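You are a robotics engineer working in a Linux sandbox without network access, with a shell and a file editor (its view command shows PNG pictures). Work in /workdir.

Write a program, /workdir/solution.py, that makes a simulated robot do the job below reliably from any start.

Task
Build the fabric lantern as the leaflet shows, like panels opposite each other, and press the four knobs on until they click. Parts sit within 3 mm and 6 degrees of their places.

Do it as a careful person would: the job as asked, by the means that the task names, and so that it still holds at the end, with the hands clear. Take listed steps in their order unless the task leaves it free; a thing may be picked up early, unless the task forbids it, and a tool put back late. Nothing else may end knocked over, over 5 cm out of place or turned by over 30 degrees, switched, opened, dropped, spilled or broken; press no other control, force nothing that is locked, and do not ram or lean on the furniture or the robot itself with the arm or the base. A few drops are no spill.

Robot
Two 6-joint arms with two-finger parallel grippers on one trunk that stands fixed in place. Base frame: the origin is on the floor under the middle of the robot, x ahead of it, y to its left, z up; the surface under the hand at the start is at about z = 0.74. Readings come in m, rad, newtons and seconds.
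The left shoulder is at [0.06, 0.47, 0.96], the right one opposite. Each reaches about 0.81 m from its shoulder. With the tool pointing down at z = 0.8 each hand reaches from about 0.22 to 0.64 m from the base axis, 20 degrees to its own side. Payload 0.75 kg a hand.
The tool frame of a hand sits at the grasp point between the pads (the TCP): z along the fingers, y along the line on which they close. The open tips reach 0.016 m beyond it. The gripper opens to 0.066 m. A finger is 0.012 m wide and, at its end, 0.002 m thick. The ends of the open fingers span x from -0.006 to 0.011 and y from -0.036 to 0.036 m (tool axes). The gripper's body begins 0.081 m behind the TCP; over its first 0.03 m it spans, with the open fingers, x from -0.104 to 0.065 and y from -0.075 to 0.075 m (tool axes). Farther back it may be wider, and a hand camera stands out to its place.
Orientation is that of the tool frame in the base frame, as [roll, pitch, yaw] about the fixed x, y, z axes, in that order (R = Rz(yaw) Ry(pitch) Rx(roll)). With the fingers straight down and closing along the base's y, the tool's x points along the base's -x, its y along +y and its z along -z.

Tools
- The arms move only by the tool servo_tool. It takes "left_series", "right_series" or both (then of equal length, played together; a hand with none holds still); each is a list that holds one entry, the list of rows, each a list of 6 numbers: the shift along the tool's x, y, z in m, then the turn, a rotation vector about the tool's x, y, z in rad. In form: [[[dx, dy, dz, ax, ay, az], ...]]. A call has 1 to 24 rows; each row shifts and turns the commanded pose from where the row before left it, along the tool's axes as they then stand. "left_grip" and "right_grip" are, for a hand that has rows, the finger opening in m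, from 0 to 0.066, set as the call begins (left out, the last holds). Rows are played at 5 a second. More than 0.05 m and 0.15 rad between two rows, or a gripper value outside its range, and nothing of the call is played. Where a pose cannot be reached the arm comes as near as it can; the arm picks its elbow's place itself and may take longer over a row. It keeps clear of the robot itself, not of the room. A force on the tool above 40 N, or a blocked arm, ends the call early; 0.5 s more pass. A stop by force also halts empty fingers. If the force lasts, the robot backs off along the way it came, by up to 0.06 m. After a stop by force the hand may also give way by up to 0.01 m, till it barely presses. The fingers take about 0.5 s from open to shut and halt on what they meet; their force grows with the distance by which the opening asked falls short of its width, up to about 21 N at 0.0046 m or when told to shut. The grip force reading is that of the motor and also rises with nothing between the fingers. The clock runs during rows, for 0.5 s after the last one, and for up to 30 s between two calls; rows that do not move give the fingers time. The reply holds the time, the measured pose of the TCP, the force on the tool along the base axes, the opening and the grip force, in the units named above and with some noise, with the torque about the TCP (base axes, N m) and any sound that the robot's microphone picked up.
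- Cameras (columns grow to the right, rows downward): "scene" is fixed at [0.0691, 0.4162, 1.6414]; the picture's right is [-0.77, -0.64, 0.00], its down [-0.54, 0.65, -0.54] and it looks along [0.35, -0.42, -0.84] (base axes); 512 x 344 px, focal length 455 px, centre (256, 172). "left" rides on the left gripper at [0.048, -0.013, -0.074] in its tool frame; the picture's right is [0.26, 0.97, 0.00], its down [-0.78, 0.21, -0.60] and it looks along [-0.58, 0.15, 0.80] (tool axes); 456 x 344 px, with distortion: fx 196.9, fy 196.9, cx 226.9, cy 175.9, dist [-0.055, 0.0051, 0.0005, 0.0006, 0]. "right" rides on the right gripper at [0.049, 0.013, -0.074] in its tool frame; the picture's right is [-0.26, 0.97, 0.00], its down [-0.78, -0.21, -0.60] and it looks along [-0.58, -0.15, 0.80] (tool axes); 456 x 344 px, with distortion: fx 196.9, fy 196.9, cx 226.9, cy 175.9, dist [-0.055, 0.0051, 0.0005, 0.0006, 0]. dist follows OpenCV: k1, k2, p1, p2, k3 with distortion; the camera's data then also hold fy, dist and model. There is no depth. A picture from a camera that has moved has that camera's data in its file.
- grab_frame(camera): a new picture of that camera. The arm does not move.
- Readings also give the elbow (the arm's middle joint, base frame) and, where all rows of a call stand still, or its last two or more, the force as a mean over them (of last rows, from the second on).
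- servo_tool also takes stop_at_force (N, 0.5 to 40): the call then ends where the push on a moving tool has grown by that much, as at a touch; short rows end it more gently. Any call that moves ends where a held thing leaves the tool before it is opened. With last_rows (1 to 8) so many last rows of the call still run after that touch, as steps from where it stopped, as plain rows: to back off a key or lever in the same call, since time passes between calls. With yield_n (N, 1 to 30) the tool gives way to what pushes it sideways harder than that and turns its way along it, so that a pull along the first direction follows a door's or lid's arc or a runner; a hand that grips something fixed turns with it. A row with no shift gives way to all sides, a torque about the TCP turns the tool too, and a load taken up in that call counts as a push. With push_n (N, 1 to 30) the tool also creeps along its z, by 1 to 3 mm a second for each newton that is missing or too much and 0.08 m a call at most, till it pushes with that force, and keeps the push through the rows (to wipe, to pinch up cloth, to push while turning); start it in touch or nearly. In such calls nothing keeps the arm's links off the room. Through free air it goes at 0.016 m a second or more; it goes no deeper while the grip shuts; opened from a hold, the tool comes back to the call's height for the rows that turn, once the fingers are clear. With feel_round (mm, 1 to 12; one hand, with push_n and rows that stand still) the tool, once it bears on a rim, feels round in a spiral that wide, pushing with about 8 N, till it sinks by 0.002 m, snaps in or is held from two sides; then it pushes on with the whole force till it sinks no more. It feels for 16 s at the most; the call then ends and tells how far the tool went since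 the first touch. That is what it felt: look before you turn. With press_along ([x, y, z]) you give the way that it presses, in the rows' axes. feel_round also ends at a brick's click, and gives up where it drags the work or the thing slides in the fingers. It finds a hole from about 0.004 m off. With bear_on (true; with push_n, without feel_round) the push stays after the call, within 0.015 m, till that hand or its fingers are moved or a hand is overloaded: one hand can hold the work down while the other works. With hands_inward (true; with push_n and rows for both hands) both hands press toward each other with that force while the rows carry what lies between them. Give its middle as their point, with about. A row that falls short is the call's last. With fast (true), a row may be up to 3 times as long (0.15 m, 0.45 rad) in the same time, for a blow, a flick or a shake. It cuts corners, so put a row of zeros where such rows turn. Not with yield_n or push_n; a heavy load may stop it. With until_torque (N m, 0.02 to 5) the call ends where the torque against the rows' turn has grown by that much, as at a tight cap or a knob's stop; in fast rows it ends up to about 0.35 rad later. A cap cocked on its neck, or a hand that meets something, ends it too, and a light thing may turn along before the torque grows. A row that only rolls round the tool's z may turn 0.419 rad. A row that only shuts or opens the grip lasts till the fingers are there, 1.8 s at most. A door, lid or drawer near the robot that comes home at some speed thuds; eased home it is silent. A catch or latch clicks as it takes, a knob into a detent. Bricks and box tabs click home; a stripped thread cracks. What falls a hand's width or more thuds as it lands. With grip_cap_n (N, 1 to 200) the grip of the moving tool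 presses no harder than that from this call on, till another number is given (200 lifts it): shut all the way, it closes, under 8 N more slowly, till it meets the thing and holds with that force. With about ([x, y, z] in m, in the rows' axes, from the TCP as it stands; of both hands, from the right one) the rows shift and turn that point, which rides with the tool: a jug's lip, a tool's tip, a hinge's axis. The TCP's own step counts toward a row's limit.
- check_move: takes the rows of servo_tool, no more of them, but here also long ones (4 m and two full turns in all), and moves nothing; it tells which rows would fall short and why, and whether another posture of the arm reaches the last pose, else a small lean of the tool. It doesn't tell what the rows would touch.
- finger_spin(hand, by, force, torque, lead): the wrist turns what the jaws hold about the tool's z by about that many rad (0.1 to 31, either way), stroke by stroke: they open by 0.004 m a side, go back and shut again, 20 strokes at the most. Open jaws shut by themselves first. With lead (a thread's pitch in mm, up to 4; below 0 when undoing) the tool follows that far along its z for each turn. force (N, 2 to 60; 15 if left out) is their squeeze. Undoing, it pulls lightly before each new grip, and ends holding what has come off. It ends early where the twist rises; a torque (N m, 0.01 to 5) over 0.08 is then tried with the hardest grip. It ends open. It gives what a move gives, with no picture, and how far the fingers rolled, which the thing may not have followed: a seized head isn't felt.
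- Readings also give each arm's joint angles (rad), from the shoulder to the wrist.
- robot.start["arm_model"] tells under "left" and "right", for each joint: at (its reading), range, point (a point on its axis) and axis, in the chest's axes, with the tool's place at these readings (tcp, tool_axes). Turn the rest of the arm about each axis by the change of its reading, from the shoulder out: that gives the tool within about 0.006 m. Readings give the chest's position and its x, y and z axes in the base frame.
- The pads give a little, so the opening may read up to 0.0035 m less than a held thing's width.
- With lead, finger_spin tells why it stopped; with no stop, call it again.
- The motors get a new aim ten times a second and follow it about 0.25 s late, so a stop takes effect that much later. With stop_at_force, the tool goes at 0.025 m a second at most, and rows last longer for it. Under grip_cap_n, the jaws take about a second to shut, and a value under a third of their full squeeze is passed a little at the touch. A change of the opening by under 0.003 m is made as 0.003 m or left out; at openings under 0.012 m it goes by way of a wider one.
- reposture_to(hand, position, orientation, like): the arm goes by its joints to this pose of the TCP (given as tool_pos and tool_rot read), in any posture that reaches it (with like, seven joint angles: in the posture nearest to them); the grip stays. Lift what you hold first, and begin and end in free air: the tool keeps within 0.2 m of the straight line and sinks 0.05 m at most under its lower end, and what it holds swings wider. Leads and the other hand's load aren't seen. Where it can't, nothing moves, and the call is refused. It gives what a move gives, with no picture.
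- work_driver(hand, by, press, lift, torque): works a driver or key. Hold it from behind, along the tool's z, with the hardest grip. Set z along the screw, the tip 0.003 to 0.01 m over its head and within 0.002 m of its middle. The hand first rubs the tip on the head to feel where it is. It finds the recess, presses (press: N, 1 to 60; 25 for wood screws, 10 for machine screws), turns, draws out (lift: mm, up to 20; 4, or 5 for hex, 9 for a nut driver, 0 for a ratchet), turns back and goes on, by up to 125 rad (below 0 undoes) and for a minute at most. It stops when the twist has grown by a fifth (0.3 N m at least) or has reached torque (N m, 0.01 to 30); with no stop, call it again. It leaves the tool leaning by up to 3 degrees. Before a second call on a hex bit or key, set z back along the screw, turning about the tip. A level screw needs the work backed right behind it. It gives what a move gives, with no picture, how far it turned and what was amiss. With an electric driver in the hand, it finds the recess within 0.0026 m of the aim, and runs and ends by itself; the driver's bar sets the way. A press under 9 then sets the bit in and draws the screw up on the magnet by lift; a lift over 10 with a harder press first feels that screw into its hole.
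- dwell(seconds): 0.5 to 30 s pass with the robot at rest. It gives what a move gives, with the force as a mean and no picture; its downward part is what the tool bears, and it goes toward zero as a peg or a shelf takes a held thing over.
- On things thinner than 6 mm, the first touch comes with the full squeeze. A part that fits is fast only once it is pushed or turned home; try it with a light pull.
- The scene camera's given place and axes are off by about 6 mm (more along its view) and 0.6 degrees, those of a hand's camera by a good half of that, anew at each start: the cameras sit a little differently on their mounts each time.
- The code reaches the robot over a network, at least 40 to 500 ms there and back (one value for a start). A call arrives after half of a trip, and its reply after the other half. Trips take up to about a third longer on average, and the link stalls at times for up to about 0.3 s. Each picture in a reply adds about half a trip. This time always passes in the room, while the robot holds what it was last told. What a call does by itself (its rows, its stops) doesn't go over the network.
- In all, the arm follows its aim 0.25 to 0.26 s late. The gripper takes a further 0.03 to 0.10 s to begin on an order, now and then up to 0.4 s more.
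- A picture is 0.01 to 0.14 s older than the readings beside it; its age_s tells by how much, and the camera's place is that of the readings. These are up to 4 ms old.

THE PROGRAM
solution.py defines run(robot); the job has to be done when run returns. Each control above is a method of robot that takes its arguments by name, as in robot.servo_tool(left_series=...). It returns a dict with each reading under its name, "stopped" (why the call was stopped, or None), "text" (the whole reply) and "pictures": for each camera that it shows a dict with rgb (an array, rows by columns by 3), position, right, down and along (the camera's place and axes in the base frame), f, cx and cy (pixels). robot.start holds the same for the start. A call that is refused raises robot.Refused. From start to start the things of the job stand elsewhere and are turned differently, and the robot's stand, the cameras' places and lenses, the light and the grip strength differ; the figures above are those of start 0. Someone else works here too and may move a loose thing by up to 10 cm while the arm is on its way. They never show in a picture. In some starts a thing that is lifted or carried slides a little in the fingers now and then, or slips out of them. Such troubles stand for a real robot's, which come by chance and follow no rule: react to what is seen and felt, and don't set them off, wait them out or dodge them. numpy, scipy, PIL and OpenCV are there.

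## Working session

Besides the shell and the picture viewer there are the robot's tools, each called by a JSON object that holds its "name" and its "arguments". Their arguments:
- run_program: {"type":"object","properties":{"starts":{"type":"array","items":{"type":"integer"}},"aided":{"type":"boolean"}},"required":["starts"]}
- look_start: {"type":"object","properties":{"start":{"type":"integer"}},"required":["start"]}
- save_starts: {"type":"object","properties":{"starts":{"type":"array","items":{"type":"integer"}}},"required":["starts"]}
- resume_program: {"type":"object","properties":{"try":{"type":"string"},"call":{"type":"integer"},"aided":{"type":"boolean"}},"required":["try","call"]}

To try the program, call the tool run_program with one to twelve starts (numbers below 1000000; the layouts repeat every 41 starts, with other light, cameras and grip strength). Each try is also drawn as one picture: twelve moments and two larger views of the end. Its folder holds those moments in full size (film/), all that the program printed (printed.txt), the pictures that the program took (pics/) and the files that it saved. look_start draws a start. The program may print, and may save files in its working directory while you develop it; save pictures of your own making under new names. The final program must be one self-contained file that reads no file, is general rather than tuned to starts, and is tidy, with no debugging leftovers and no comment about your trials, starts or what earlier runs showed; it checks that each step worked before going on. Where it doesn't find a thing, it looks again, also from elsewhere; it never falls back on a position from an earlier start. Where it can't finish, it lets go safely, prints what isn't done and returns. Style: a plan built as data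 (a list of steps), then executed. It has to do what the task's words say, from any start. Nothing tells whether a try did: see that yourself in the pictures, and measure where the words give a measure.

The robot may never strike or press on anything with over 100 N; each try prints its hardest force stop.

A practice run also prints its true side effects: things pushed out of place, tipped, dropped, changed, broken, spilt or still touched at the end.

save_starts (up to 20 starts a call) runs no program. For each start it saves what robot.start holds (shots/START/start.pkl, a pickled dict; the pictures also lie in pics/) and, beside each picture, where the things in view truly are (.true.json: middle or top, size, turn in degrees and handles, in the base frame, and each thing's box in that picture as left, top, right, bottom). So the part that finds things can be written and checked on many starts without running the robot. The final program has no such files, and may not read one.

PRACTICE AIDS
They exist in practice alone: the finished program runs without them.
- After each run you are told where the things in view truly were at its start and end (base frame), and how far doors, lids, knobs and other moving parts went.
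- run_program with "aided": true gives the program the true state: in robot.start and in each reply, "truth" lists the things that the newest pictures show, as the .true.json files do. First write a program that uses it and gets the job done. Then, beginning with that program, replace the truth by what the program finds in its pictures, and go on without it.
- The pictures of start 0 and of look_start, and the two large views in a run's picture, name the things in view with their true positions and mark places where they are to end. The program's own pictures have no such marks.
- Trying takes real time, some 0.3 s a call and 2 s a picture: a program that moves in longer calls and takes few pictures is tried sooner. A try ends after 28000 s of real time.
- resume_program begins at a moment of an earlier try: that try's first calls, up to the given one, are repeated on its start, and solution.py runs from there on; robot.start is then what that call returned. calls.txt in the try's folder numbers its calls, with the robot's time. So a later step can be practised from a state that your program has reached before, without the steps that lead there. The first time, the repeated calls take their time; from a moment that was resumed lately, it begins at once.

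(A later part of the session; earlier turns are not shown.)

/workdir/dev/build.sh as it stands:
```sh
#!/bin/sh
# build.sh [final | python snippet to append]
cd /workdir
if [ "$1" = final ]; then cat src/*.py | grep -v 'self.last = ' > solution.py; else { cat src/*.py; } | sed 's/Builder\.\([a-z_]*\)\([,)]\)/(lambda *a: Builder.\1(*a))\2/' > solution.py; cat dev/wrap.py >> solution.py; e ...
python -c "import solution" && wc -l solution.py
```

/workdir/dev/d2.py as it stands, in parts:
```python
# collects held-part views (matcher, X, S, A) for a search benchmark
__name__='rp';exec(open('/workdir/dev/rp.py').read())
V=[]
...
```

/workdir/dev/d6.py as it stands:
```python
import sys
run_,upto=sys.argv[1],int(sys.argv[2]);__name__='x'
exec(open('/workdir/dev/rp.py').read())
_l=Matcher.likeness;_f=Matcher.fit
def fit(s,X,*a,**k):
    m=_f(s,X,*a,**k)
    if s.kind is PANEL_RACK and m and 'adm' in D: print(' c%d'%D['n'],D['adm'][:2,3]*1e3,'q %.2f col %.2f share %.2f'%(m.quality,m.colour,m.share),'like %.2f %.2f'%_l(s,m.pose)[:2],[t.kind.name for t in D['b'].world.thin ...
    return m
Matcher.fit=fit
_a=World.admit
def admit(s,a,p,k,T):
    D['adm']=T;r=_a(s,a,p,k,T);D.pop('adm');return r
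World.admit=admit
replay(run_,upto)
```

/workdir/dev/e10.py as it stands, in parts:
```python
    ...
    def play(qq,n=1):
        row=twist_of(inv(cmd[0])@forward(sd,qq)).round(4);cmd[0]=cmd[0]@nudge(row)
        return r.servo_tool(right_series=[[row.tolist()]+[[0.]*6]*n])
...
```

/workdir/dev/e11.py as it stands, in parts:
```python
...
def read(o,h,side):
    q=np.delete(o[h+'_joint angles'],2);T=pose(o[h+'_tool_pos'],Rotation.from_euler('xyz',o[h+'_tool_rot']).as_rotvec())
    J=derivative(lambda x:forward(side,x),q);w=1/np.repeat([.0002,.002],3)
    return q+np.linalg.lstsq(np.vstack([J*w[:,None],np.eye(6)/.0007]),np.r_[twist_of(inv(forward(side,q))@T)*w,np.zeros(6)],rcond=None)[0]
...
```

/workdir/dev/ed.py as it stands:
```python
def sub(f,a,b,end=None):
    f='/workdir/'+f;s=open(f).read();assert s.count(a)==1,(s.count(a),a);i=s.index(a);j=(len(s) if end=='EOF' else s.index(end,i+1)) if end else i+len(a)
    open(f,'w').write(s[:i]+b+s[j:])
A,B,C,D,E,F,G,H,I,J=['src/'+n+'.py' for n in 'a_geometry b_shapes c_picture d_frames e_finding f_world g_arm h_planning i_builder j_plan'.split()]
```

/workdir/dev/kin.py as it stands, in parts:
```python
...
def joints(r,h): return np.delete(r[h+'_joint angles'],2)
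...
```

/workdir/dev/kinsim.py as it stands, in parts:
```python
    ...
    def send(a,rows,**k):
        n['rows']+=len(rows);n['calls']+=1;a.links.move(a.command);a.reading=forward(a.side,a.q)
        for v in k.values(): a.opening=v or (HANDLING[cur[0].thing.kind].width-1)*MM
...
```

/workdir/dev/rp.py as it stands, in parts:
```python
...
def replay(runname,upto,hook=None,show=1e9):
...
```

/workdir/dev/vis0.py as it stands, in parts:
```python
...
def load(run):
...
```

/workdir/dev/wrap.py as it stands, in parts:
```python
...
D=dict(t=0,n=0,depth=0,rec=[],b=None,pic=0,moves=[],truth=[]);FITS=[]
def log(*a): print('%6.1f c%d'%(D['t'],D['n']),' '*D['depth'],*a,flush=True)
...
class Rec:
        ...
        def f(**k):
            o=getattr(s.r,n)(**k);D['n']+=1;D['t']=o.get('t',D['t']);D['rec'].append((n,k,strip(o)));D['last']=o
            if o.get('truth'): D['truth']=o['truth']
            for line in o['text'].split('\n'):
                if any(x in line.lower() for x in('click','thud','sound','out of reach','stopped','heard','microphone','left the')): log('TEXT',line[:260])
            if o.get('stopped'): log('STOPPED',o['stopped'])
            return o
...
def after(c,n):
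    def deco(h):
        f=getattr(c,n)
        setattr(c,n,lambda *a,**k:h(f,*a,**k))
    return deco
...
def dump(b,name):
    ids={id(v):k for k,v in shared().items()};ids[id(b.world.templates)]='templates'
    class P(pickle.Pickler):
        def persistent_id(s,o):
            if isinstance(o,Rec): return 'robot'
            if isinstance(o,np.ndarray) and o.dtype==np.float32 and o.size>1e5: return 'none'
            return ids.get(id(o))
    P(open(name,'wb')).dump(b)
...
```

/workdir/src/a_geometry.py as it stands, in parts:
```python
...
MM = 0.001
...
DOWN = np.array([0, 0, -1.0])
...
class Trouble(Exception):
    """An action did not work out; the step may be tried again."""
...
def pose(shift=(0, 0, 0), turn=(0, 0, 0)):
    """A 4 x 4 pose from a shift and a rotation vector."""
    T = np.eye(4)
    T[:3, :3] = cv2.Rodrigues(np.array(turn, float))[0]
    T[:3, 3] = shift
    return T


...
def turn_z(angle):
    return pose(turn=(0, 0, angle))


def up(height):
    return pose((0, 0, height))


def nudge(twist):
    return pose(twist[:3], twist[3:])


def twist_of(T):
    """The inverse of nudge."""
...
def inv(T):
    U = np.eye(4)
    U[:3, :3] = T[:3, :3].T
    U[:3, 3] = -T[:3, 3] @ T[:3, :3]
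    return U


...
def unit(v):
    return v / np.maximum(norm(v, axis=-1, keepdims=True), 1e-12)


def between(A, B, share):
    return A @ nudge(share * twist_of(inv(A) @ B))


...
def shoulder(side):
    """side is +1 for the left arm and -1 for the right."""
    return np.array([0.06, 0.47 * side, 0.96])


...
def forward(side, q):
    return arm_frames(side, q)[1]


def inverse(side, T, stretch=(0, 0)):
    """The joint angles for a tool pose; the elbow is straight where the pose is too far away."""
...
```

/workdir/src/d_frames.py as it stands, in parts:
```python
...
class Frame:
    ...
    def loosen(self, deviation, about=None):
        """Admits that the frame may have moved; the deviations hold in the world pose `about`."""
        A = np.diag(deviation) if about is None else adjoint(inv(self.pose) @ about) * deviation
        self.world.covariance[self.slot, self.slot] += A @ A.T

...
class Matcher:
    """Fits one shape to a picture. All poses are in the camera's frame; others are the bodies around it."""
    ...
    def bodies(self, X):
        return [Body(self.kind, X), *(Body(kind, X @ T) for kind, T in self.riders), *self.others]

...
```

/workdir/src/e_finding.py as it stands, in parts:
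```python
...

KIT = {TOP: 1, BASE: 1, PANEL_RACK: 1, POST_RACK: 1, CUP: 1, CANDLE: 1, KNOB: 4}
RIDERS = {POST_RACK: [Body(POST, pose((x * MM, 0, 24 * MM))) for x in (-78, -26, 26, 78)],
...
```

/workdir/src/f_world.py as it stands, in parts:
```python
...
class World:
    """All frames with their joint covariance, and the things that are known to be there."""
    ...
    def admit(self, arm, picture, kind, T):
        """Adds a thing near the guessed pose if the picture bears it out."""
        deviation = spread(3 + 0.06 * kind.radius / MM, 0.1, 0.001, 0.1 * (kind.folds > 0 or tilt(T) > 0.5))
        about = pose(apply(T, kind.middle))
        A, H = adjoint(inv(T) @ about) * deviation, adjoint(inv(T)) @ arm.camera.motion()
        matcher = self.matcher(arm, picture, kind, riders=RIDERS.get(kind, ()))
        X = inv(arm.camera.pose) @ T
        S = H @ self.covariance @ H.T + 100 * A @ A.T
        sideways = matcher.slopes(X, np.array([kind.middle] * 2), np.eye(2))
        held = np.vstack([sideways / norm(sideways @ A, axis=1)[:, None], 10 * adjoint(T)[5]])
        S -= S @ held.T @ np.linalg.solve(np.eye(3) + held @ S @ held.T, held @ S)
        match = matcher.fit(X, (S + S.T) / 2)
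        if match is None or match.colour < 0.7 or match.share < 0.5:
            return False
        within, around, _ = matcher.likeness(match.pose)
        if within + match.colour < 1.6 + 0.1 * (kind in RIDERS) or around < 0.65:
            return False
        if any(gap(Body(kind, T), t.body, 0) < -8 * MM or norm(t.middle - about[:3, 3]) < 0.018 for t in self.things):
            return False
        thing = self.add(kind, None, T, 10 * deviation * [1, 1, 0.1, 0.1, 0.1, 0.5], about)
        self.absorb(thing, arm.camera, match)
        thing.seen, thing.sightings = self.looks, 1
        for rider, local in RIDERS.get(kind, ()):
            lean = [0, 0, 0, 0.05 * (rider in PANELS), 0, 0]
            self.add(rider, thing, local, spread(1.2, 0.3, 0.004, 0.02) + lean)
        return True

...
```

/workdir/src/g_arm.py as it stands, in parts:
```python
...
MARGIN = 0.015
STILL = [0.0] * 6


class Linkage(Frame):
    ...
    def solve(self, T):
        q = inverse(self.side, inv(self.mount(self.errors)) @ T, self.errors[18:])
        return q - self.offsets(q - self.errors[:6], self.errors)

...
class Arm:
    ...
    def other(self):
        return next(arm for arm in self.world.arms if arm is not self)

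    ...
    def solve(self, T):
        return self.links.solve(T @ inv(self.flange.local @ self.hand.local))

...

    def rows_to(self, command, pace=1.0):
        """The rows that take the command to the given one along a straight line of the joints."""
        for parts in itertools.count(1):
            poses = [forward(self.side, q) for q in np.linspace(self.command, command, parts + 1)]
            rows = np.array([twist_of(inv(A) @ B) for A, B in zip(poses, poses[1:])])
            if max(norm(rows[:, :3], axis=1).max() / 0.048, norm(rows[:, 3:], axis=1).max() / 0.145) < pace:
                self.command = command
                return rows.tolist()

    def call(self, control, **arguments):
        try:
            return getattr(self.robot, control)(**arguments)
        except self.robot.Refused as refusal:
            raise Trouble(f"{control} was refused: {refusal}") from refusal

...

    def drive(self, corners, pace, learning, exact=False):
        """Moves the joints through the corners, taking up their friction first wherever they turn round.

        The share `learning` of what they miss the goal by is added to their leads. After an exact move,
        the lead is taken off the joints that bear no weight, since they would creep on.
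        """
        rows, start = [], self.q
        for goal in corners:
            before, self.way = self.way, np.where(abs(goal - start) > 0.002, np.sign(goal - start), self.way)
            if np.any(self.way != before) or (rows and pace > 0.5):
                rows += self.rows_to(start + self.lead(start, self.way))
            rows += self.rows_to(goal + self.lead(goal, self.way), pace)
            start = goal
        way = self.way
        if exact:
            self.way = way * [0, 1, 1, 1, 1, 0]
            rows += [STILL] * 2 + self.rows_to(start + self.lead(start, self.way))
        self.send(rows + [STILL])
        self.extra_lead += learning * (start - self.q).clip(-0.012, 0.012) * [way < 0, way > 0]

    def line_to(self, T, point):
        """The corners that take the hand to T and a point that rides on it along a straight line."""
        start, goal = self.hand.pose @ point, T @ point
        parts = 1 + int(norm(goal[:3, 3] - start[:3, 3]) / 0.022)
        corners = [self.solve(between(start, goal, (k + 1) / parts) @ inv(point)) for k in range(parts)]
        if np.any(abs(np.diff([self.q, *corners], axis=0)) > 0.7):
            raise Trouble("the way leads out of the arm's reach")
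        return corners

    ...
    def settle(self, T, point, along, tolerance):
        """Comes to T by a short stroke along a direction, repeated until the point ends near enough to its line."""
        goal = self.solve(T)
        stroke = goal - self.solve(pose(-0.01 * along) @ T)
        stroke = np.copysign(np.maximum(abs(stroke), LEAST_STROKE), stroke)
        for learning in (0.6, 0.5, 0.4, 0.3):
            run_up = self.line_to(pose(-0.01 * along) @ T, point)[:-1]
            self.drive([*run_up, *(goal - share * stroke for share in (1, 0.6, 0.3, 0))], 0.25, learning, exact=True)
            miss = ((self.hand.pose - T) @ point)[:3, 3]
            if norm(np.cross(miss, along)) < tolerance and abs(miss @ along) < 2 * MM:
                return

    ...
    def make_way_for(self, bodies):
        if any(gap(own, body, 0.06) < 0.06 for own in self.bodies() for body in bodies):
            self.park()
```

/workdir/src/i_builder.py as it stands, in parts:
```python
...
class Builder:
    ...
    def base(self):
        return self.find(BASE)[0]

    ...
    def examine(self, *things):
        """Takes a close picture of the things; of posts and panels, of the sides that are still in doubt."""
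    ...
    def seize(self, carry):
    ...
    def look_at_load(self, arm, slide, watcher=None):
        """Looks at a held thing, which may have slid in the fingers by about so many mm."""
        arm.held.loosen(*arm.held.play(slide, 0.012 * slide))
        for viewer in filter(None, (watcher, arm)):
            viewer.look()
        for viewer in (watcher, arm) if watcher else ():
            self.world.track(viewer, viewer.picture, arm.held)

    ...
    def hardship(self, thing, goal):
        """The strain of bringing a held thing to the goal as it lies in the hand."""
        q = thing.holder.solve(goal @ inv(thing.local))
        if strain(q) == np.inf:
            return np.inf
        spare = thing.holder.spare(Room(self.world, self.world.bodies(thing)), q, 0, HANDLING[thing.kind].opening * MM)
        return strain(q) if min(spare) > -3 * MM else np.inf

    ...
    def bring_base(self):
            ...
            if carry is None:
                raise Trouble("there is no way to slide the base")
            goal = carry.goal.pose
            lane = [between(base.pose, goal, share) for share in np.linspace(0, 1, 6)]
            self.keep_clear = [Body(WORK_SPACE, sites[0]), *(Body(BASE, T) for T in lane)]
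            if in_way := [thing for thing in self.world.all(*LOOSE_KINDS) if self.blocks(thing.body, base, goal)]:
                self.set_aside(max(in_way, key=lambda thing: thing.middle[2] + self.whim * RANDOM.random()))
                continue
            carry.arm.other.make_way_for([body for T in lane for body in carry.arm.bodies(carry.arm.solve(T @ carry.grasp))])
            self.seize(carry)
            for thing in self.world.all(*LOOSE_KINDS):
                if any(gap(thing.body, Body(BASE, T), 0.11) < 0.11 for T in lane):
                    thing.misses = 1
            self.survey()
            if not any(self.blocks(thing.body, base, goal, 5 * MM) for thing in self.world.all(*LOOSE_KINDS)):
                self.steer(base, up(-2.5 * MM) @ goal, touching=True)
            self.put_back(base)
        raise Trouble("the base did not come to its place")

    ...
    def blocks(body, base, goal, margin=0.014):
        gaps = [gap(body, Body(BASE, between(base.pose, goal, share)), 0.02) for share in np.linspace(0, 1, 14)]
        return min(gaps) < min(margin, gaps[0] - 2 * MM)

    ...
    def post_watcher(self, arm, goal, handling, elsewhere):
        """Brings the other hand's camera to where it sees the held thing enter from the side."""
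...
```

```bash
cd /workdir && cat src/d_frames.py
```

```text
# ------------------------------------------------------------------------------------- model of the scene

def spread(across, height, lean, yaw):
    """Standard deviations of a pose from lengths in mm and angles in rad."""
    return np.array([across * MM, across * MM, height * MM, lean, lean, yaw])


class Frame:
    """A pose relative to a parent frame, with its share of the filter's state."""

    def __init__(self, world, parent, local, deviation):
        self.world, self.parent, self.local = world, parent, local
        self.slot = world.allot(self, deviation)

    @property
    def pose(self):
        return self.parent.pose @ self.local if self.parent else self.local

    def own_motion(self):
        return np.eye(6)

    def motion(self):
        """The frame's twist in the robot's base frame for each entry of the state."""
        J = self.parent.motion() if self.parent else np.zeros((6, len(self.world.covariance)))
        J[:, self.slot] = adjoint(self.pose) @ self.own_motion()
        return J

    def correct(self, change):
        self.local = self.local @ nudge(change)

    def rides_on(self, frame):
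        return self is frame or (self.parent is not None and self.parent.rides_on(frame))

    def loosen(self, deviation, about=None):
        """Admits that the frame may have moved; the deviations hold in the world pose `about`."""
        A = np.diag(deviation) if about is None else adjoint(inv(self.pose) @ about) * deviation
        self.world.covariance[self.slot, self.slot] += A @ A.T

    def attach(self, parent, deviation, local=None, about=None):
        """Makes the frame ride on a new parent, where it is now or at the given local pose."""
        if local is None:
            local = inv(parent.pose) @ self.pose if parent else self.pose
        self.parent, self.local = parent, local
        self.world.fade(self, 0)
        self.loosen(deviation, about)


class Thing(Frame):
    def __init__(self, world, kind, parent, local, deviation):
        super().__init__(world, parent, local, deviation)
        self.kind, self.seen, self.sightings, self.misses = kind, -1, 0, 0
        self.clues, self.identified = np.zeros(4), kind not in (POST, *PANELS)
        self.seat = None

    @property
    def middle(self):
        return apply(self.pose, self.kind.middle)

    @property
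    def body(self):
        return Body(self.kind, self.pose)

    @property
    def holder(self):
        return next((arm for arm in self.world.arms if arm.hand is self.parent), None)

    def rename_sides(self, turn):
        """Turns the frame within the thing, which stays where it is, and so does what rides on it."""
        A, P = adjoint(inv(turn)), self.world.covariance
        self.local = self.local @ turn
        P[self.slot] = A @ P[self.slot]
        P[:, self.slot] = P[:, self.slot] @ A.T
        for rider in self.world.things:
            if rider.parent is self:
                rider.local = inv(turn) @ rider.local

    def play(self, shift, turn):
        """Deviations for a move within the support, and the pose in which they hold."""
        if self.holder:
            return np.array([shift * MM, 0.05 * shift * MM, shift * MM, 0.2 * turn, 2 * turn, 0.2 * turn]), self.parent.pose @ GRIP_POINT
        if self.parent:
            return spread(shift, shift, turn, turn * (self.kind.folds > 0)), self.pose @ pose(self.kind.middle)
        return spread(shift, 0, 0, turn * (self.kind.folds > 0 or tilt(self.pose) > 0.5)), pose(self.middle)


Outline = namedtuple("Outline", "points directions materials weights share")
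Match = namedtuple("Match", "pose information quality colour count share surprise")


def cast(bodies, rays):
    """What rays from the origin meet first: its nearness, body, material, normal and roughness."""
    count = len(rays)
    near, owner, material = np.zeros(count), np.full(count, -1), np.full(count, GREEN)
    normal, rough = np.zeros((count, 3)), np.zeros(count, bool)
    directions = unit(rays)
    for number, (kind, T) in enumerate(bodies):
        eye = inv(T)[:3, 3]
        for solid in kind.solids:
            middle = apply(T, solid.middle)
            tangent = middle @ middle - solid.radius**2
            some = np.flatnonzero(directions @ middle > (np.sqrt(tangent) if tangent > 0 else -1))
            if len(some):
                nearness, normals = solid.hit(eye, rays[some] @ T[:3, :3])
                first = nearness > near[some]
                some = some[first]
                near[some], normal[some] = nearness[first], normals[first] @ T[:3, :3].T
                owner[some], material[some], rough[some] = number, solid.material, solid.rough
    return near, owner, material, normal, rough


def in_view(picture, camera, bodies, points):
    """The pixels of points for a camera pose, and whether each of them shows."""
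    back = inv(camera)
    points = apply(back, points)
    pixels = picture.project(points)
    shows = picture.shows(pixels, 8) & (points[:, 2] > 0.02)
    shows[shows] = cast([Body(kind, back @ T) for kind, T in bodies], points[shows])[0] < 1.001
    return pixels, shows


def best_draw(score, slopes, start, widest, finest):
    """The draw from a standard normal distribution with the best score(draws, width), in ever narrower rounds.

    The slopes tell how far a draw moves the points of an outline; widths are such moves in pixels.
    """
    best, width = start[None], min(norm(slopes) / np.sqrt(len(slopes)) * 2, widest)
    for number in itertools.count():
        narrow = np.linalg.inv((4 if number else 0.5) * np.eye(6) + slopes.T @ slopes * 2 / len(slopes) / width**2)
        steps = RANDOM.normal(size=(250 if number else 600, 6)) @ np.linalg.cholesky(narrow).T
        draws = np.vstack([np.zeros(6), best, RANDOM.choice(best, len(steps)) + steps])
        width /= 2
        best = draws[np.argsort(-score(draws, width))[:10]]
        if width < finest:
            return best[0]


def edge_score(sure, slopes, start, draws, width):
    """The log odds of draws, from how sure an edge is at each of the STEPS across each point of an outline."""
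    kernel = np.exp(-0.5 * ((STEPS[:, None] - STEPS) / max(width, 0.6)) ** 2)
    table = np.pad((sure**3 @ kernel**3) ** (1 / 3), ((0, 0), (1, 1)))
    steps = (2 * ((draws - start) @ slopes.T - STEPS[0]) + 1.5).clip(0, len(STEPS) + 1).astype(int)
    return 2 * table[np.arange(len(table)), steps].sum(1) - 0.5 * (draws**2).sum(1)


def best_jump(score, draw, slopes, weights, misses, sure):
    """Improves a draw by jumps that bring one point onto an edge and move the others as little as can be."""
    ways = slopes @ np.linalg.inv(np.eye(6) + slopes.T * weights @ slopes)
    point, step = np.nonzero(sure > 0.5)
    ways, start = (ways / ((ways * slopes).sum(1, keepdims=True) + 1e-9))[point], draw
    for _ in range(4):
        draws = np.vstack([draw, draw + ways * (misses[point, step] - slopes[point] @ (draw - start))[:, None]])
        draw = draws[score(draws, 0.9).argmax()]
    return draw


class Matcher:
    """Fits one shape to a picture. All poses are in the camera's frame; others are the bodies around it."""

    def __init__(self, picture, kind, others, riders=()):
        self.picture, self.kind, self.others, self.riders = picture, kind, others, riders

    def bodies(self, X):
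        return [Body(self.kind, X), *(Body(kind, X @ T) for kind, T in self.riders), *self.others]

    def place(self, X, points, directions):
        """The pixels of edge points and the normals of the edges there."""
        pixels = self.picture.project(apply(X, points))
        along = unit(self.picture.project(apply(X, points + 1e-5 * directions)) - pixels)
        return pixels, along[:, ::-1] * [1, -1]

    def outline(self, X):
        """Points on those edges that should show; their material lies against the normal.

        The points of one edge share their errors, so they weigh the less the more they are.
        """
        eye = inv(X)[:3, 3]
        ends = np.vstack([solid.edges_from(eye) for solid in self.kind.solids if not solid.rough])
        sights = unit(ends - eye)
        length = norm(sights[:, 1] - sights[:, 0], axis=1) * self.picture.focal
        counts = np.where(length > 0.7, np.maximum(length / 3, 1), 0).astype(int)
        if not counts.any():
            return None
        shares = np.concatenate([(np.arange(n) + 0.5) / n for n in counts if n])
        starts, spans = np.repeat(ends[:, 0], counts, 0), np.repeat(ends[:, 1] - ends[:, 0], counts, 0)
        points, directions = starts + shares[:, None] * spans, unit(spans)
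        unhidden = cast([Body(self.kind, X)], apply(X, points))[0] < 1.002
        pixels, normals = self.place(X, points, directions)
        keep = unhidden & self.picture.shows(pixels) & (apply(X, points)[:, 2] > 0.02)
        if keep.sum() < 6:
            return None
        edge = np.repeat(range(len(counts)), counts)
        points, directions, pixels, normals, edge = (each[keep] for each in (points, directions, pixels, normals, edge))
        probes = np.vstack([pixels + k * normals for k in (-2, -0.5, 0.5, 2)])
        near, owner, material, facing, rough = (
            a.reshape(4, len(points), *a.shape[1:]) for a in cast(self.bodies(X), self.picture.rays(probes)))
        depth = apply(X, points)[:, 2]
        clear = ~((owner > 0) & (near * (depth - 0.008) > 1)).any(0)
        even = (material[0] == material[1]) & (material[2] == material[3]) & ~rough.any(0)
        border, lit = material[1] != material[2], facing.any(2)
        rim = ~border & (lit[1] != lit[2])
        bends = norm(np.diff(facing, axis=0), axis=2)
        crease = (bends[1] > 0.9) & (bends[0] + bends[2] < 0.9)
        flip = np.where(rim, lit[2], owner[1] != 0)
        materials = np.select([border & flip, border, rim], [material[2], material[1], LIGHT], CREASE)
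        directions[flip] *= -1
        keep = clear & even & (border | crease) & (owner[1:3] == 0).any(0)
        if keep.sum() < 6:
            return None
        weights = np.where(border, 1, 0.5) / (1 + np.bincount(edge, keep)[edge] / 8)
        return Outline(points[keep], directions[keep], materials[keep], weights[keep], clear.sum() / unhidden.sum())

    def slopes(self, X, points, normals):
        """How far each point moves along its normal, in pixels, for each twist of the shape."""
        moved = np.array([apply(X @ nudge(step), points) for step in np.vstack([np.zeros(6), 1e-6 * np.eye(6)])])
        pixels = self.picture.project(moved)
        return ((pixels[1:] - pixels[0]) * normals).sum(2).T * 1e6

    def search_by_colour(self, X, outline, root):
        """The draw that lays the outline on its material; root turns draws into twists."""
        some = RANDOM.permutation(len(outline.points))[:100]
        points, directions, materials, weights = (each[some] for each in outline[:4])
        _, normals = self.place(X, points, directions)

        def score(draws, width):
            twists = draws @ root.T
            moved = points + twists[:, None, :3] + np.cross(twists[:, None, 3:], points)
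            pixels = self.picture.project(np.float32(apply(X, moved)))
            falls = [self.picture.cue(materials, pixels - k * normals) - self.picture.cue(materials, pixels + k * normals)
                     for k in (1.5, np.clip(width / 2, 3, 8))]
            return np.clip(falls, -0.2, 0.8).mean(0) @ weights / weights.sum() - 0.004 * (draws**2).sum(1)
        return best_draw(score, self.slopes(X, points, normals) @ root, np.zeros(6), np.inf, 1)

    def fit(self, X, covariance, searches=1):
        """The best match near the pose X, or None where too little of the shape can be seen."""
        outline = self.outline(X)
        if outline is None:
            return None
        root, draws = np.linalg.cholesky(covariance + 1e-12 * np.eye(6)), [np.zeros(6)]
        if ((self.slopes(X, outline.points, self.place(X, *outline[:2])[1]) @ root) ** 2).sum(1).mean() > 2.5**2:
            draws = draws[:searches - 1] + [self.search_by_colour(X, outline, root) for _ in range(searches)]
        return max((self.refine(X, root, draw, outline) for draw in draws),
                   key=lambda match: 4 * outline.weights.sum() * match.quality - match.surprise)

    def refine(self, X, root, draw, outline):
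        """The match that lays the outline on the edges near a draw."""
        drawn_at = X
        for first in (True, False):
            start, Y = draw, X @ nudge(root @ draw)
            if abs(self.place(Y, *outline[:2])[0] - self.place(drawn_at, *outline[:2])[0]).max() > 2:
                outline, drawn_at = self.outline(Y) or outline, Y
            pixels, normals = self.place(Y, *outline[:2])
            offsets, sure, fall = self.picture.edges_across(pixels, normals, outline.materials)
            slopes = self.slopes(Y, outline.points, normals)
            J, noise = slopes @ root, np.hypot(0.4, 0.3 * MM * self.picture.focal / apply(Y, outline.points)[:, 2])
            score = functools.partial(edge_score, sure * outline.weights[:, None], J, start)
            if first:
                draw = best_draw(score, J, start, 3, 0.5)
            draw = best_jump(score, draw, J, outline.weights / noise**2, offsets - (J @ (draw - start))[:, None], sure)
            for scale in (2, 1.5, 1.2, 1.2):
                misses = (offsets - (J @ (draw - start))[:, None]) / noise[:, None]
                trust = sure / (1 + (misses / scale / 1.3) ** 2) ** 2
                best = np.arange(len(J)), trust.argmax(1)
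                weight = outline.weights * trust[best] / noise**2
                draw = np.linalg.solve(np.eye(6) + J.T * weight @ J, J.T @ (weight * (offsets[best] + J @ start)))
        found = outline.weights * (2 * sure[best]).clip(0, 1) * (abs(misses[best]) < 2) / outline.weights.sum()
        self.last = outline, found
        colour = found[fall[best] > 0.15].sum() / (1.001 - np.average(outline.materials == CREASE, weights=outline.weights))
        return Match(X @ nudge(root @ draw), slopes.T * weight @ slopes, found.sum(), colour,
                     outline.weights.sum(), outline.share, draw @ draw)

    def likeness(self, X):
        """How well the colours agree: within the outline, around it, and within it if the shape were gone."""
        pixels = self.picture.project(apply(X, self.kind.points))
        pixels = RANDOM.uniform(*np.clip([pixels.min(0) - 6, pixels.max(0) + 6], 0, self.picture.size - 1), (600, 2))
        rays = self.picture.rays(pixels)
        _, owner, material, _, rough = cast(self.bodies(X), rays)
        there, gone = self.picture.cue(material, pixels), self.picture.cue(cast(self.others, rays)[2], pixels)
        within = (owner == 0) & ~rough
        return [cue[part].sum() / max(part.sum(), 1) for cue, part in ((there, within), (there, owner < 0), (gone, within))]
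```

```bash
cd /workdir && sed -i "s/%_l(s,m.pose)\[:2\]/%tuple(_l(s,m.pose)[:2])/" dev/d6.py
OMP_NUM_THREADS=1 python dev/d6.py 022_start15 40 2>&1 | tail -14 & OMP_NUM_THREADS=1 python dev/d6.py 022_start14 40 > /tmp/b.txt 2>&1; wait; echo; tail -14 /tmp/b.txt
```

```text
 c16 [ 281.4 -362.5] q 0.92 col 0.90 share 0.20 like 0.74 0.83 []
 c16 [ 252.6 -382.5] q 0.32 col 0.18 share 0.22 like 0.62 0.61 []
 c20 [ 261.7 -326.1] q 0.87 col 0.83 share 0.75 like 0.58 0.92 []
 c20 [ 257.2 -342.4] q 0.97 col 0.96 share 0.75 like 0.53 0.88 []
 c20 [ 297.3 -299.9] q 0.14 col 0.08 share 0.77 like 0.30 0.68 []
 c24 [ 312.8 -278.8] q 0.02 col 0.00 share 0.32 like 0.14 1.00 []
 c24 [ 309.4 -261.4] q 0.07 col 0.00 share 0.34 like 0.15 0.97 []
 c24 [ 271.2 -283.4] q 0.10 col 0.02 share 0.43 like 0.20 0.76 []
 c30 [ 321.1 -317.4] q 0.07 col 0.04 share 0.52 like 0.10 1.00 []
 c30 [ 301.1 -282.1] q 0.09 col 0.07 share 0.54 like 0.18 1.00 []
 c30 [ 402.5 -302.1] q 0.03 col 0.00 share 0.56 like 0.15 0.97 []
 c32 [ 258.4 -408.8] q 0.12 col 0.04 share 0.74 like 0.17 0.58 []
 c32 [ 252.5 -367.7] q 0.44 col 0.30 share 0.60 like 0.53 0.67 []
 c32 [ 290.  -427.1] q 0.32 col 0.29 share 0.73 like 0.17 0.79 []

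 c0 [428.  263.6] q 0.15 col 0.00 share 0.65 like 0.21 0.71 ['top frame']
 c0 [459.1 268.6] q 0.34 col 0.24 share 0.78 like 0.60 0.70 []
 c0 [570.7  95.4] q 0.17 col 0.13 share 0.45 like 0.33 0.26 []
 c0 [ 495.  -241.5] q 0.13 col 0.07 share 0.74 like 0.17 0.70 []
 c0 [ 505.8 -269.5] q 0.26 col 0.08 share 0.45 like 0.54 0.83 []
 c0 [ 471.2 -203.2] q 0.10 col 0.02 share 0.72 like 0.18 0.67 []
 c4 [ 456.1 -312.6] q 0.94 col 0.93 share 0.71 like 0.78 0.92 []
 c4 [ 507.1 -340.2] q 0.18 col 0.05 share 0.44 like 0.55 0.73 []
 c4 [ 450.6 -311.3] q 0.29 col 0.20 share 0.76 like 0.57 0.92 []
 c10 [ 484.5 -296.3] q 0.07 col 0.01 share 0.54 like 0.43 0.58 []
 c10 [ 492.9 -342.1] q 0.13 col 0.05 share 0.67 like 0.28 0.55 []
 c10 [ 492.7 -257.6] q 0.08 col 0.01 share 0.41 like 0.40 0.79 ['cup']
 c12 [ 518.8 -344.1] q 0.25 col 0.12 share 0.66 like 0.24 0.96 []
 c12 [ 499.3 -322.4] q 1.00 col 1.00 share 0.52 like 0.72 0.95 []
```

```bash
cd /workdir && cat > dev/d6.py <<'E'
import sys
runs_=sys.argv[2:];out_=sys.argv[1];__name__='x'
exec(open('/workdir/dev/rp.py').read())
_l=Matcher.likeness;_f=Matcher.fit;ROWS=[]
def fit(s,X,*a,**k):
    m=_f(s,X,*a,**k)
    if s.kind in RIDERS and m and 'adm' in D:
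        T=D['adm'].camera.pose@m.pose
        ROWS.append((run_,D['n'],s.kind.name,T,m.quality,m.colour,m.share,m.count,*_l(s,m.pose)[:2]));return None
    return m
Matcher.fit=fit
_a=World.admit
def admit(s,a,p,k,T):
    D['adm']=a;r=_a(s,a,p,k,T);D.pop('adm');return r
World.admit=admit
for run_ in runs_: replay(run_,36)
pickle.dump(ROWS,open(out_,'wb'))
E
R=$(cd runs; ls -d 021_* 022_*); set -- $R
(OMP_NUM_THREADS=1 python dev/d6.py /tmp/r1.pkl $(echo $R | cut -d' ' -f1-9) 2>&1 | tail -3) & OMP_NUM_THREADS=1 python dev/d6.py /tmp/r2.pkl $(echo $R | cut -d' ' -f10-) 2>&1 | tail -3; wait
cat > dev/d7.py <<'E'
exec(open('/workdir/src/a_geometry.py').read())
import pickle
R=pickle.load(open('/tmp/r1.pkl','rb'))+pickle.load(open('/tmp/r2.pkl','rb'));tr={}
for run in {r[0] for r in R}:
    rec=pickle.load(open(f'/workdir/runs/{run}/rec2.pkl','rb'))[0]
    for k,nm in(('panel rack','lantern panel'),('post rack','grooved post')):
        P=next(P for _,_,o in rec if len(P:=[t['centre'] for t in o.get('truth') or [] if nm in t['name']])==4);tr[run,k]=np.mean(P,0)[:2]
for k in('panel rack','post rack'):
    print(k)
    for run in sorted({r[0] for r in R}):
        print(run[4:],*['%s%d:%.0f/%.0f/%.0f/%.0f'%('' if (d:=norm(r[3][:2,3]-tr[run,k]))<.03 else 'X%.0f_'%(d*100),r[7],r[4]*100,r[5]*100,r[8]*100,r[9]*100) for r in R if r[0]==run and r[2]==k and r[5]>.65 and r[6]>.4][:9])
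E
python dev/d7.py
```

```text
panel rack
start1 21:99/99/80/88 31:91/89/85/98
start3 X53_23:72/68/65/87 25:98/98/81/98 X3_13:80/70/46/61
start4 25:95/96/87/97 25:98/100/84/97 19:94/93/82/92 20:93/92/87/98 X7_13:100/100/84/96 18:92/91/90/93 31:98/95/85/99
start5 23:71/69/49/93 X10_19:66/66/47/75 X56_19:75/70/72/92 15:96/95/66/96 16:74/82/72/83 X6_18:72/66/72/61 X56_16:71/68/66/95 X56_16:73/68/67/95 17:93/92/59/89
start6 X54_18:74/72/80/100
start7 21:97/96/76/96 X6_15:84/80/83/76 24:91/89/80/96 24:87/85/79/96 X58_25:60/66/63/95
start1 19:94/93/65/91 19:76/76/72/89 22:90/89/68/91
start10 25:100/100/88/98 29:95/95/85/91 27:92/97/84/99
start11 12:83/75/46/92 23:90/84/80/96 23:93/88/83/95 X35_15:58/67/95/82
start12 18:76/76/44/82 25:93/95/84/97 25:93/95/86/96
start13 X53_25:75/69/65/65 X54_18:81/75/67/80 X54_18:83/76/70/83 25:88/86/62/90 25:85/83/63/95 19:75/75/46/90 21:90/95/82/94
start14 18:92/92/74/94 24:94/93/74/94 24:94/93/72/96 18:85/82/68/93 X3_16:66/66/60/69 18:84/80/72/91 21:90/89/85/83 22:92/91/84/86 15:88/88/63/92
start15 17:91/89/65/88 X57_21:85/83/81/86 25:94/93/60/88 19:97/96/68/75
start23 X5_12:67/66/57/87 24:92/90/85/96
start5 25:91/89/64/93 21:97/97/65/96 X56_17:73/67/71/94 14:100/100/81/95 X57_29:68/69/55/95 X56_23:65/65/72/89
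start7 24:84/78/72/96 24:81/75/73/95 21:100/100/75/94 X6_19:74/69/87/76 17:62/68/71/93
start8 22:95/94/76/99 22:95/94/79/98 22:95/94/82/98 X61_21:74/74/55/93 18:86/80/51/74 15:100/100/75/96 15:100/100/82/97
start9 24:98/100/75/94 23:100/100/73/95 23:100/100/78/96 17:75/71/48/94 11:98/98/70/93 11:100/100/84/98
post rack
start1 22:90/89/81/74 24:92/91/81/75 21:93/91/87/94 15:97/100/79/79 15:97/100/84/82 28:92/93/86/87 30:89/87/87/94 31:92/94/84/88
start3 22:90/89/86/85 22:89/87/86/88 25:95/92/86/92 X10_20:66/66/82/18 26:91/92/83/95 26:93/95/83/97
start4 22:93/87/87/88 22:92/91/90/95 22:92/91/86/97 16:86/83/85/94 22:92/92/84/84 21:93/92/84/91 21:93/92/86/94
start5 21:90/89/88/86 19:98/100/92/95 19:100/100/94/98 23:95/95/87/95 14:93/92/90/94 16:86/85/87/95 31:97/100/90/98
start6 21:94/92/88/86 18:91/91/88/89 20:95/91/84/84 21:93/97/87/95 25:92/92/88/94 25:94/94/80/94 25:92/92/85/92 16:79/76/75/90
start7 19:89/87/87/84 19:92/91/86/87 20:88/85/88/78 16:96/96/92/94 24:88/96/94/91 24:87/85/87/97
start1 20:98/98/80/77 23:93/92/80/78 32:96/95/83/84 32:96/95/87/87 27:99/100/92/72
start10 22:89/87/86/88 22:92/91/86/89 X58_24:77/72/73/85 22:100/100/83/91 19:96/91/90/95 19:96/92/84/97 19:92/87/85/93 31:98/98/85/95 31:98/98/88/93
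start11 22:93/92/85/91 X52_14:52/70/94/88 21:100/98/92/95
start12 24:94/94/87/87 24:93/93/84/88 19:96/92/79/96 19:92/87/83/96 20:93/87/80/95 20:93/87/77/97
start13 24:89/88/81/80 24:87/86/85/79 X59_13:61/78/83/81 13:91/92/72/55 19:90/89/88/52 15:94/94/94/79 16:90/90/94/76 28:79/77/86/75 19:94/95/86/68
start14 21:98/97/88/89 21:98/97/87/90 25:93/92/81/84 25:93/92/85/85 11:95/93/87/99 11:100/100/92/87 20:87/85/83/84 21:87/86/79/83 20:91/90/86/83
start15 22:79/75/86/91 22:86/83/84/91 29:93/92/86/84 19:95/94/87/90 20:100/95/76/90 20:100/95/82/94 20:97/96/91/86
start23 24:96/96/86/87 23:92/90/88/86 23:90/87/86/84 26:98/97/90/86 25:97/97/87/90 25:100/100/90/92 25:93/93/89/91 25:90/90/86/91
start5 21:92/91/88/81 X59_17:51/66/83/81 X86_17:61/72/79/74 19:97/98/93/93 22:94/95/79/94 21:99/100/87/92 21:99/100/93/89 22:99/100/94/92 23:100/100/82/93
start7 21:92/90/85/81 20:86/83/83/82 X95_13:55/69/88/90 X95_13:56/69/82/86 24:74/71/79/86 25:68/65/82/83 25:76/73/80/87 X94_24:77/74/82/78 20:85/84/84/86
start8 21:84/79/87/94 23:95/95/86/94 23:92/92/92/93 23:95/94/87/93 21:79/77/81/88 21:76/74/79/87 X61_16:76/73/61/92 X61_16:76/73/62/96 18:97/97/94/96
start9 23:92/90/88/91 22:89/87/86/92 23:89/87/86/89 8:100/100/95/89 8:100/100/96/91 12:76/70/72/61 12:70/70/65/69
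```

```bash
cd /workdir && cat > /tmp/e.py <<'E'
exec(open('dev/ed.py').read())
sub(E,'KIT = {TOP: 1, BASE: 1, PANEL_RACK: 1, POST_RACK: 1,','KIT = {TOP: 1, BASE: 1, POST_RACK: 1, PANEL_RACK: 1,')
sub(F,'''        if match is None or match.colour < 0.7 or match.share < 0.5:''','''        least_outline, least_in_all = (0.85, 1.42) if kind in RIDERS else (0.7, 1.6)
        if match is None or match.colour < least_outline or match.share < 0.5:''')
sub(F,'1.6 + 0.1 * (kind in RIDERS)','least_in_all')
sub(G,'''    def rows_to(self, command, pace=1.0):''','''    def rows_to(self, command, pace=1.0):
        """The rows that take the command to the given one along a straight line of the joints."""
        for parts in itertools.count(1):
            T, rows = forward(self.side, self.command), np.zeros((parts, 6))
            for row, q in zip(rows, np.linspace(self.command, command, parts + 1)[1:]):
                row[:] = (twist_of(inv(T) @ forward(self.side, q)) / ROW_GRAIN).round() * ROW_GRAIN
                T = T @ nudge(row)
            if max(norm(rows[:, :3], axis=1).max() / 0.048, norm(rows[:, 3:], axis=1).max() / 0.145) < pace:
                self.command = inverse(self.side, T)
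                return rows.tolist()

''','    def call(self')
sub(G,'STILL = [0.0] * 6\n','ROW_GRAIN = np.repeat([0.1 * MM, np.radians(0.01)], 3)\nSTILL = [0.0] * 6\n')
sub(G,'''    def drive(self, corners, pace, learning, exact=False):''','''    def drive(self, corners, pace, learning):
        """Moves the joints through the corners, taking up their friction first wherever they turn round.

        The share `learning` of what they miss the goal by is added to their leads.
        """
''','        rows, start = [], self.q')
sub(G,'''        way = self.way
        if exact:''','''        self.send(rows + [STILL])
        self.extra_lead += learning * (start - self.q).clip(-0.012, 0.012) * [self.way < 0, self.way > 0]

''','    def line_to')
sub(G,'0.25, learning, exact=True)','0.25, learning)')
sub(G,'for learning in (0.6, 0.5, 0.4, 0.3):','for learning in (0.4, 0.3, 0.3, 0.2):')
sub(I,'''            carry.arm.other.make_way_for([body for T in lane''','''            if near := [thing for thing in self.world.all(*LOOSE_KINDS) if self.blocks(thing.body, base, goal, 0.11)]:
                self.examine(*near)
            if any(thing.misses >= 1 for thing in near):
                continue
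            carry.arm.other.make_way_for([body for T in lane for body in carry.arm.bodies(carry.arm.solve(T @ carry.grasp))])
            self.seize(carry)
''','            if not any(self.blocks(thing.body, base, goal, 5 * MM)')
sub(I,'between(base.pose, goal, share)), 0.02) for share','between(base.pose, goal, share)), margin + 0.006) for share')
E
python /tmp/e.py && cat > dev/rig1.py <<'E'
TR=[];RG=np.random.default_rng(5)
_ins=Builder.insert
def rig(self,thing,host,local,handling):
    if thing.kind is not POST or host.kind is not BASE: return _ins(self,thing,host,local,handling)
    D['ins']=thing,host,local;arm=thing.holder;hits=[]
    hand_at=lambda h,spot=(0,0):host.pose@local@pose(np.append(spot,h)*MM)@inv(thing.local)
    off=lambda:twist_of(inv(host.pose@local)@thing.pose)/MM
    def look(slide):
        host.loosen(*host.play(0.2+0.2*slide,0.002));self.look_at_load(arm,slide,watcher)
    watcher=self.post_watcher(arm,host.pose@local,handling,False);look(2)
    for trial in range(24):
        if self.hardship(thing,host.pose@local)==np.inf: raise Trouble('slid')
        spot=RG.uniform(-1.7,1.7,2) if trial<10 else np.mean(hits,0) if hits else RG.normal(0,1.5,2)
        arm.settle(hand_at(18.5,spot),thing.local,DOWN,(1.2 if trial<10 else .7)*MM);look(.1)
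        r=dict(n=D['n'],arm=arm.name,q=arm.q,frame=host.pose@local,local=thing.local,before=off(),watch=watcher and watcher.camera.pose,cam=arm.camera.pose)
        T=arm.hand.pose;gap_=off()[2]-16;at=lambda d:up(-(gap_+d)*MM)@T
        arm.drive([arm.solve(at(4))],1,0);r['peck']=off();r['mode']=None
        if off()[2]>13.5:
            r['mode']=('twist','circle')[trial%2];P=at(4)@thing.local
            if r['mode']=='twist': arm.drive([arm.solve(P@turn_z(a)@inv(thing.local)) for a in(.09,-.09,.09,-.09,0)],.5,0)
            else:
                out=unit((P[:3,3]-shoulder(arm.side))*[1,1,0]);tan=np.cross(out,DOWN)
                arm.drive([arm.solve(pose(MM*(a*out+b*tan))@at(4)) for a,b in((-1.5,6),(1.5,6),(1.5,-6),(-2,-6),(-2,6),(0,0))],.5,0)
            r['dither']=off()
        ok=False
        if off()[2]<13.8:
            arm.drive([arm.solve(at(9))],.1,0);r['deep']=off();ok=off()[2]<16-5.4
        r['ok']=ok;TR.append(r);pickle.dump(TR,open('tr.pkl','wb'))
        log('TRIAL',trial,r['before'],r['mode'],[round(16-r[k][2],1) for k in('peck','dither','deep') if k in r],ok)
        if ok: hits.append(r['before'][:2])
        if ok and trial>=9: break
        arm.aim(at(-10),thing.local,touching=True);look(1.5);r['local2']=thing.local;r['frame2']=host.pose@local
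    else: raise Trouble('did not enter')
    arm.aim(hand_at(-1.5,hits[-1]),thing.local,touching=True)
    return watcher
Builder.insert=rig
PLAN[:]=PLAN[:9]+PLAN[-1:];ATTEMPTS=2
E
cat >> dev/wrap.py <<'E'
LIMIT=[3000]
@after(Arm,'call')
def _(f,s,*a,**k):
    if D['t']>LIMIT[0]: raise RuntimeError('time cap')
    return f(s,*a,**k)
E
dev/build.sh "$(cat dev/rig1.py)
LIMIT[0]=1200"
```

```text
2111 solution.py
```

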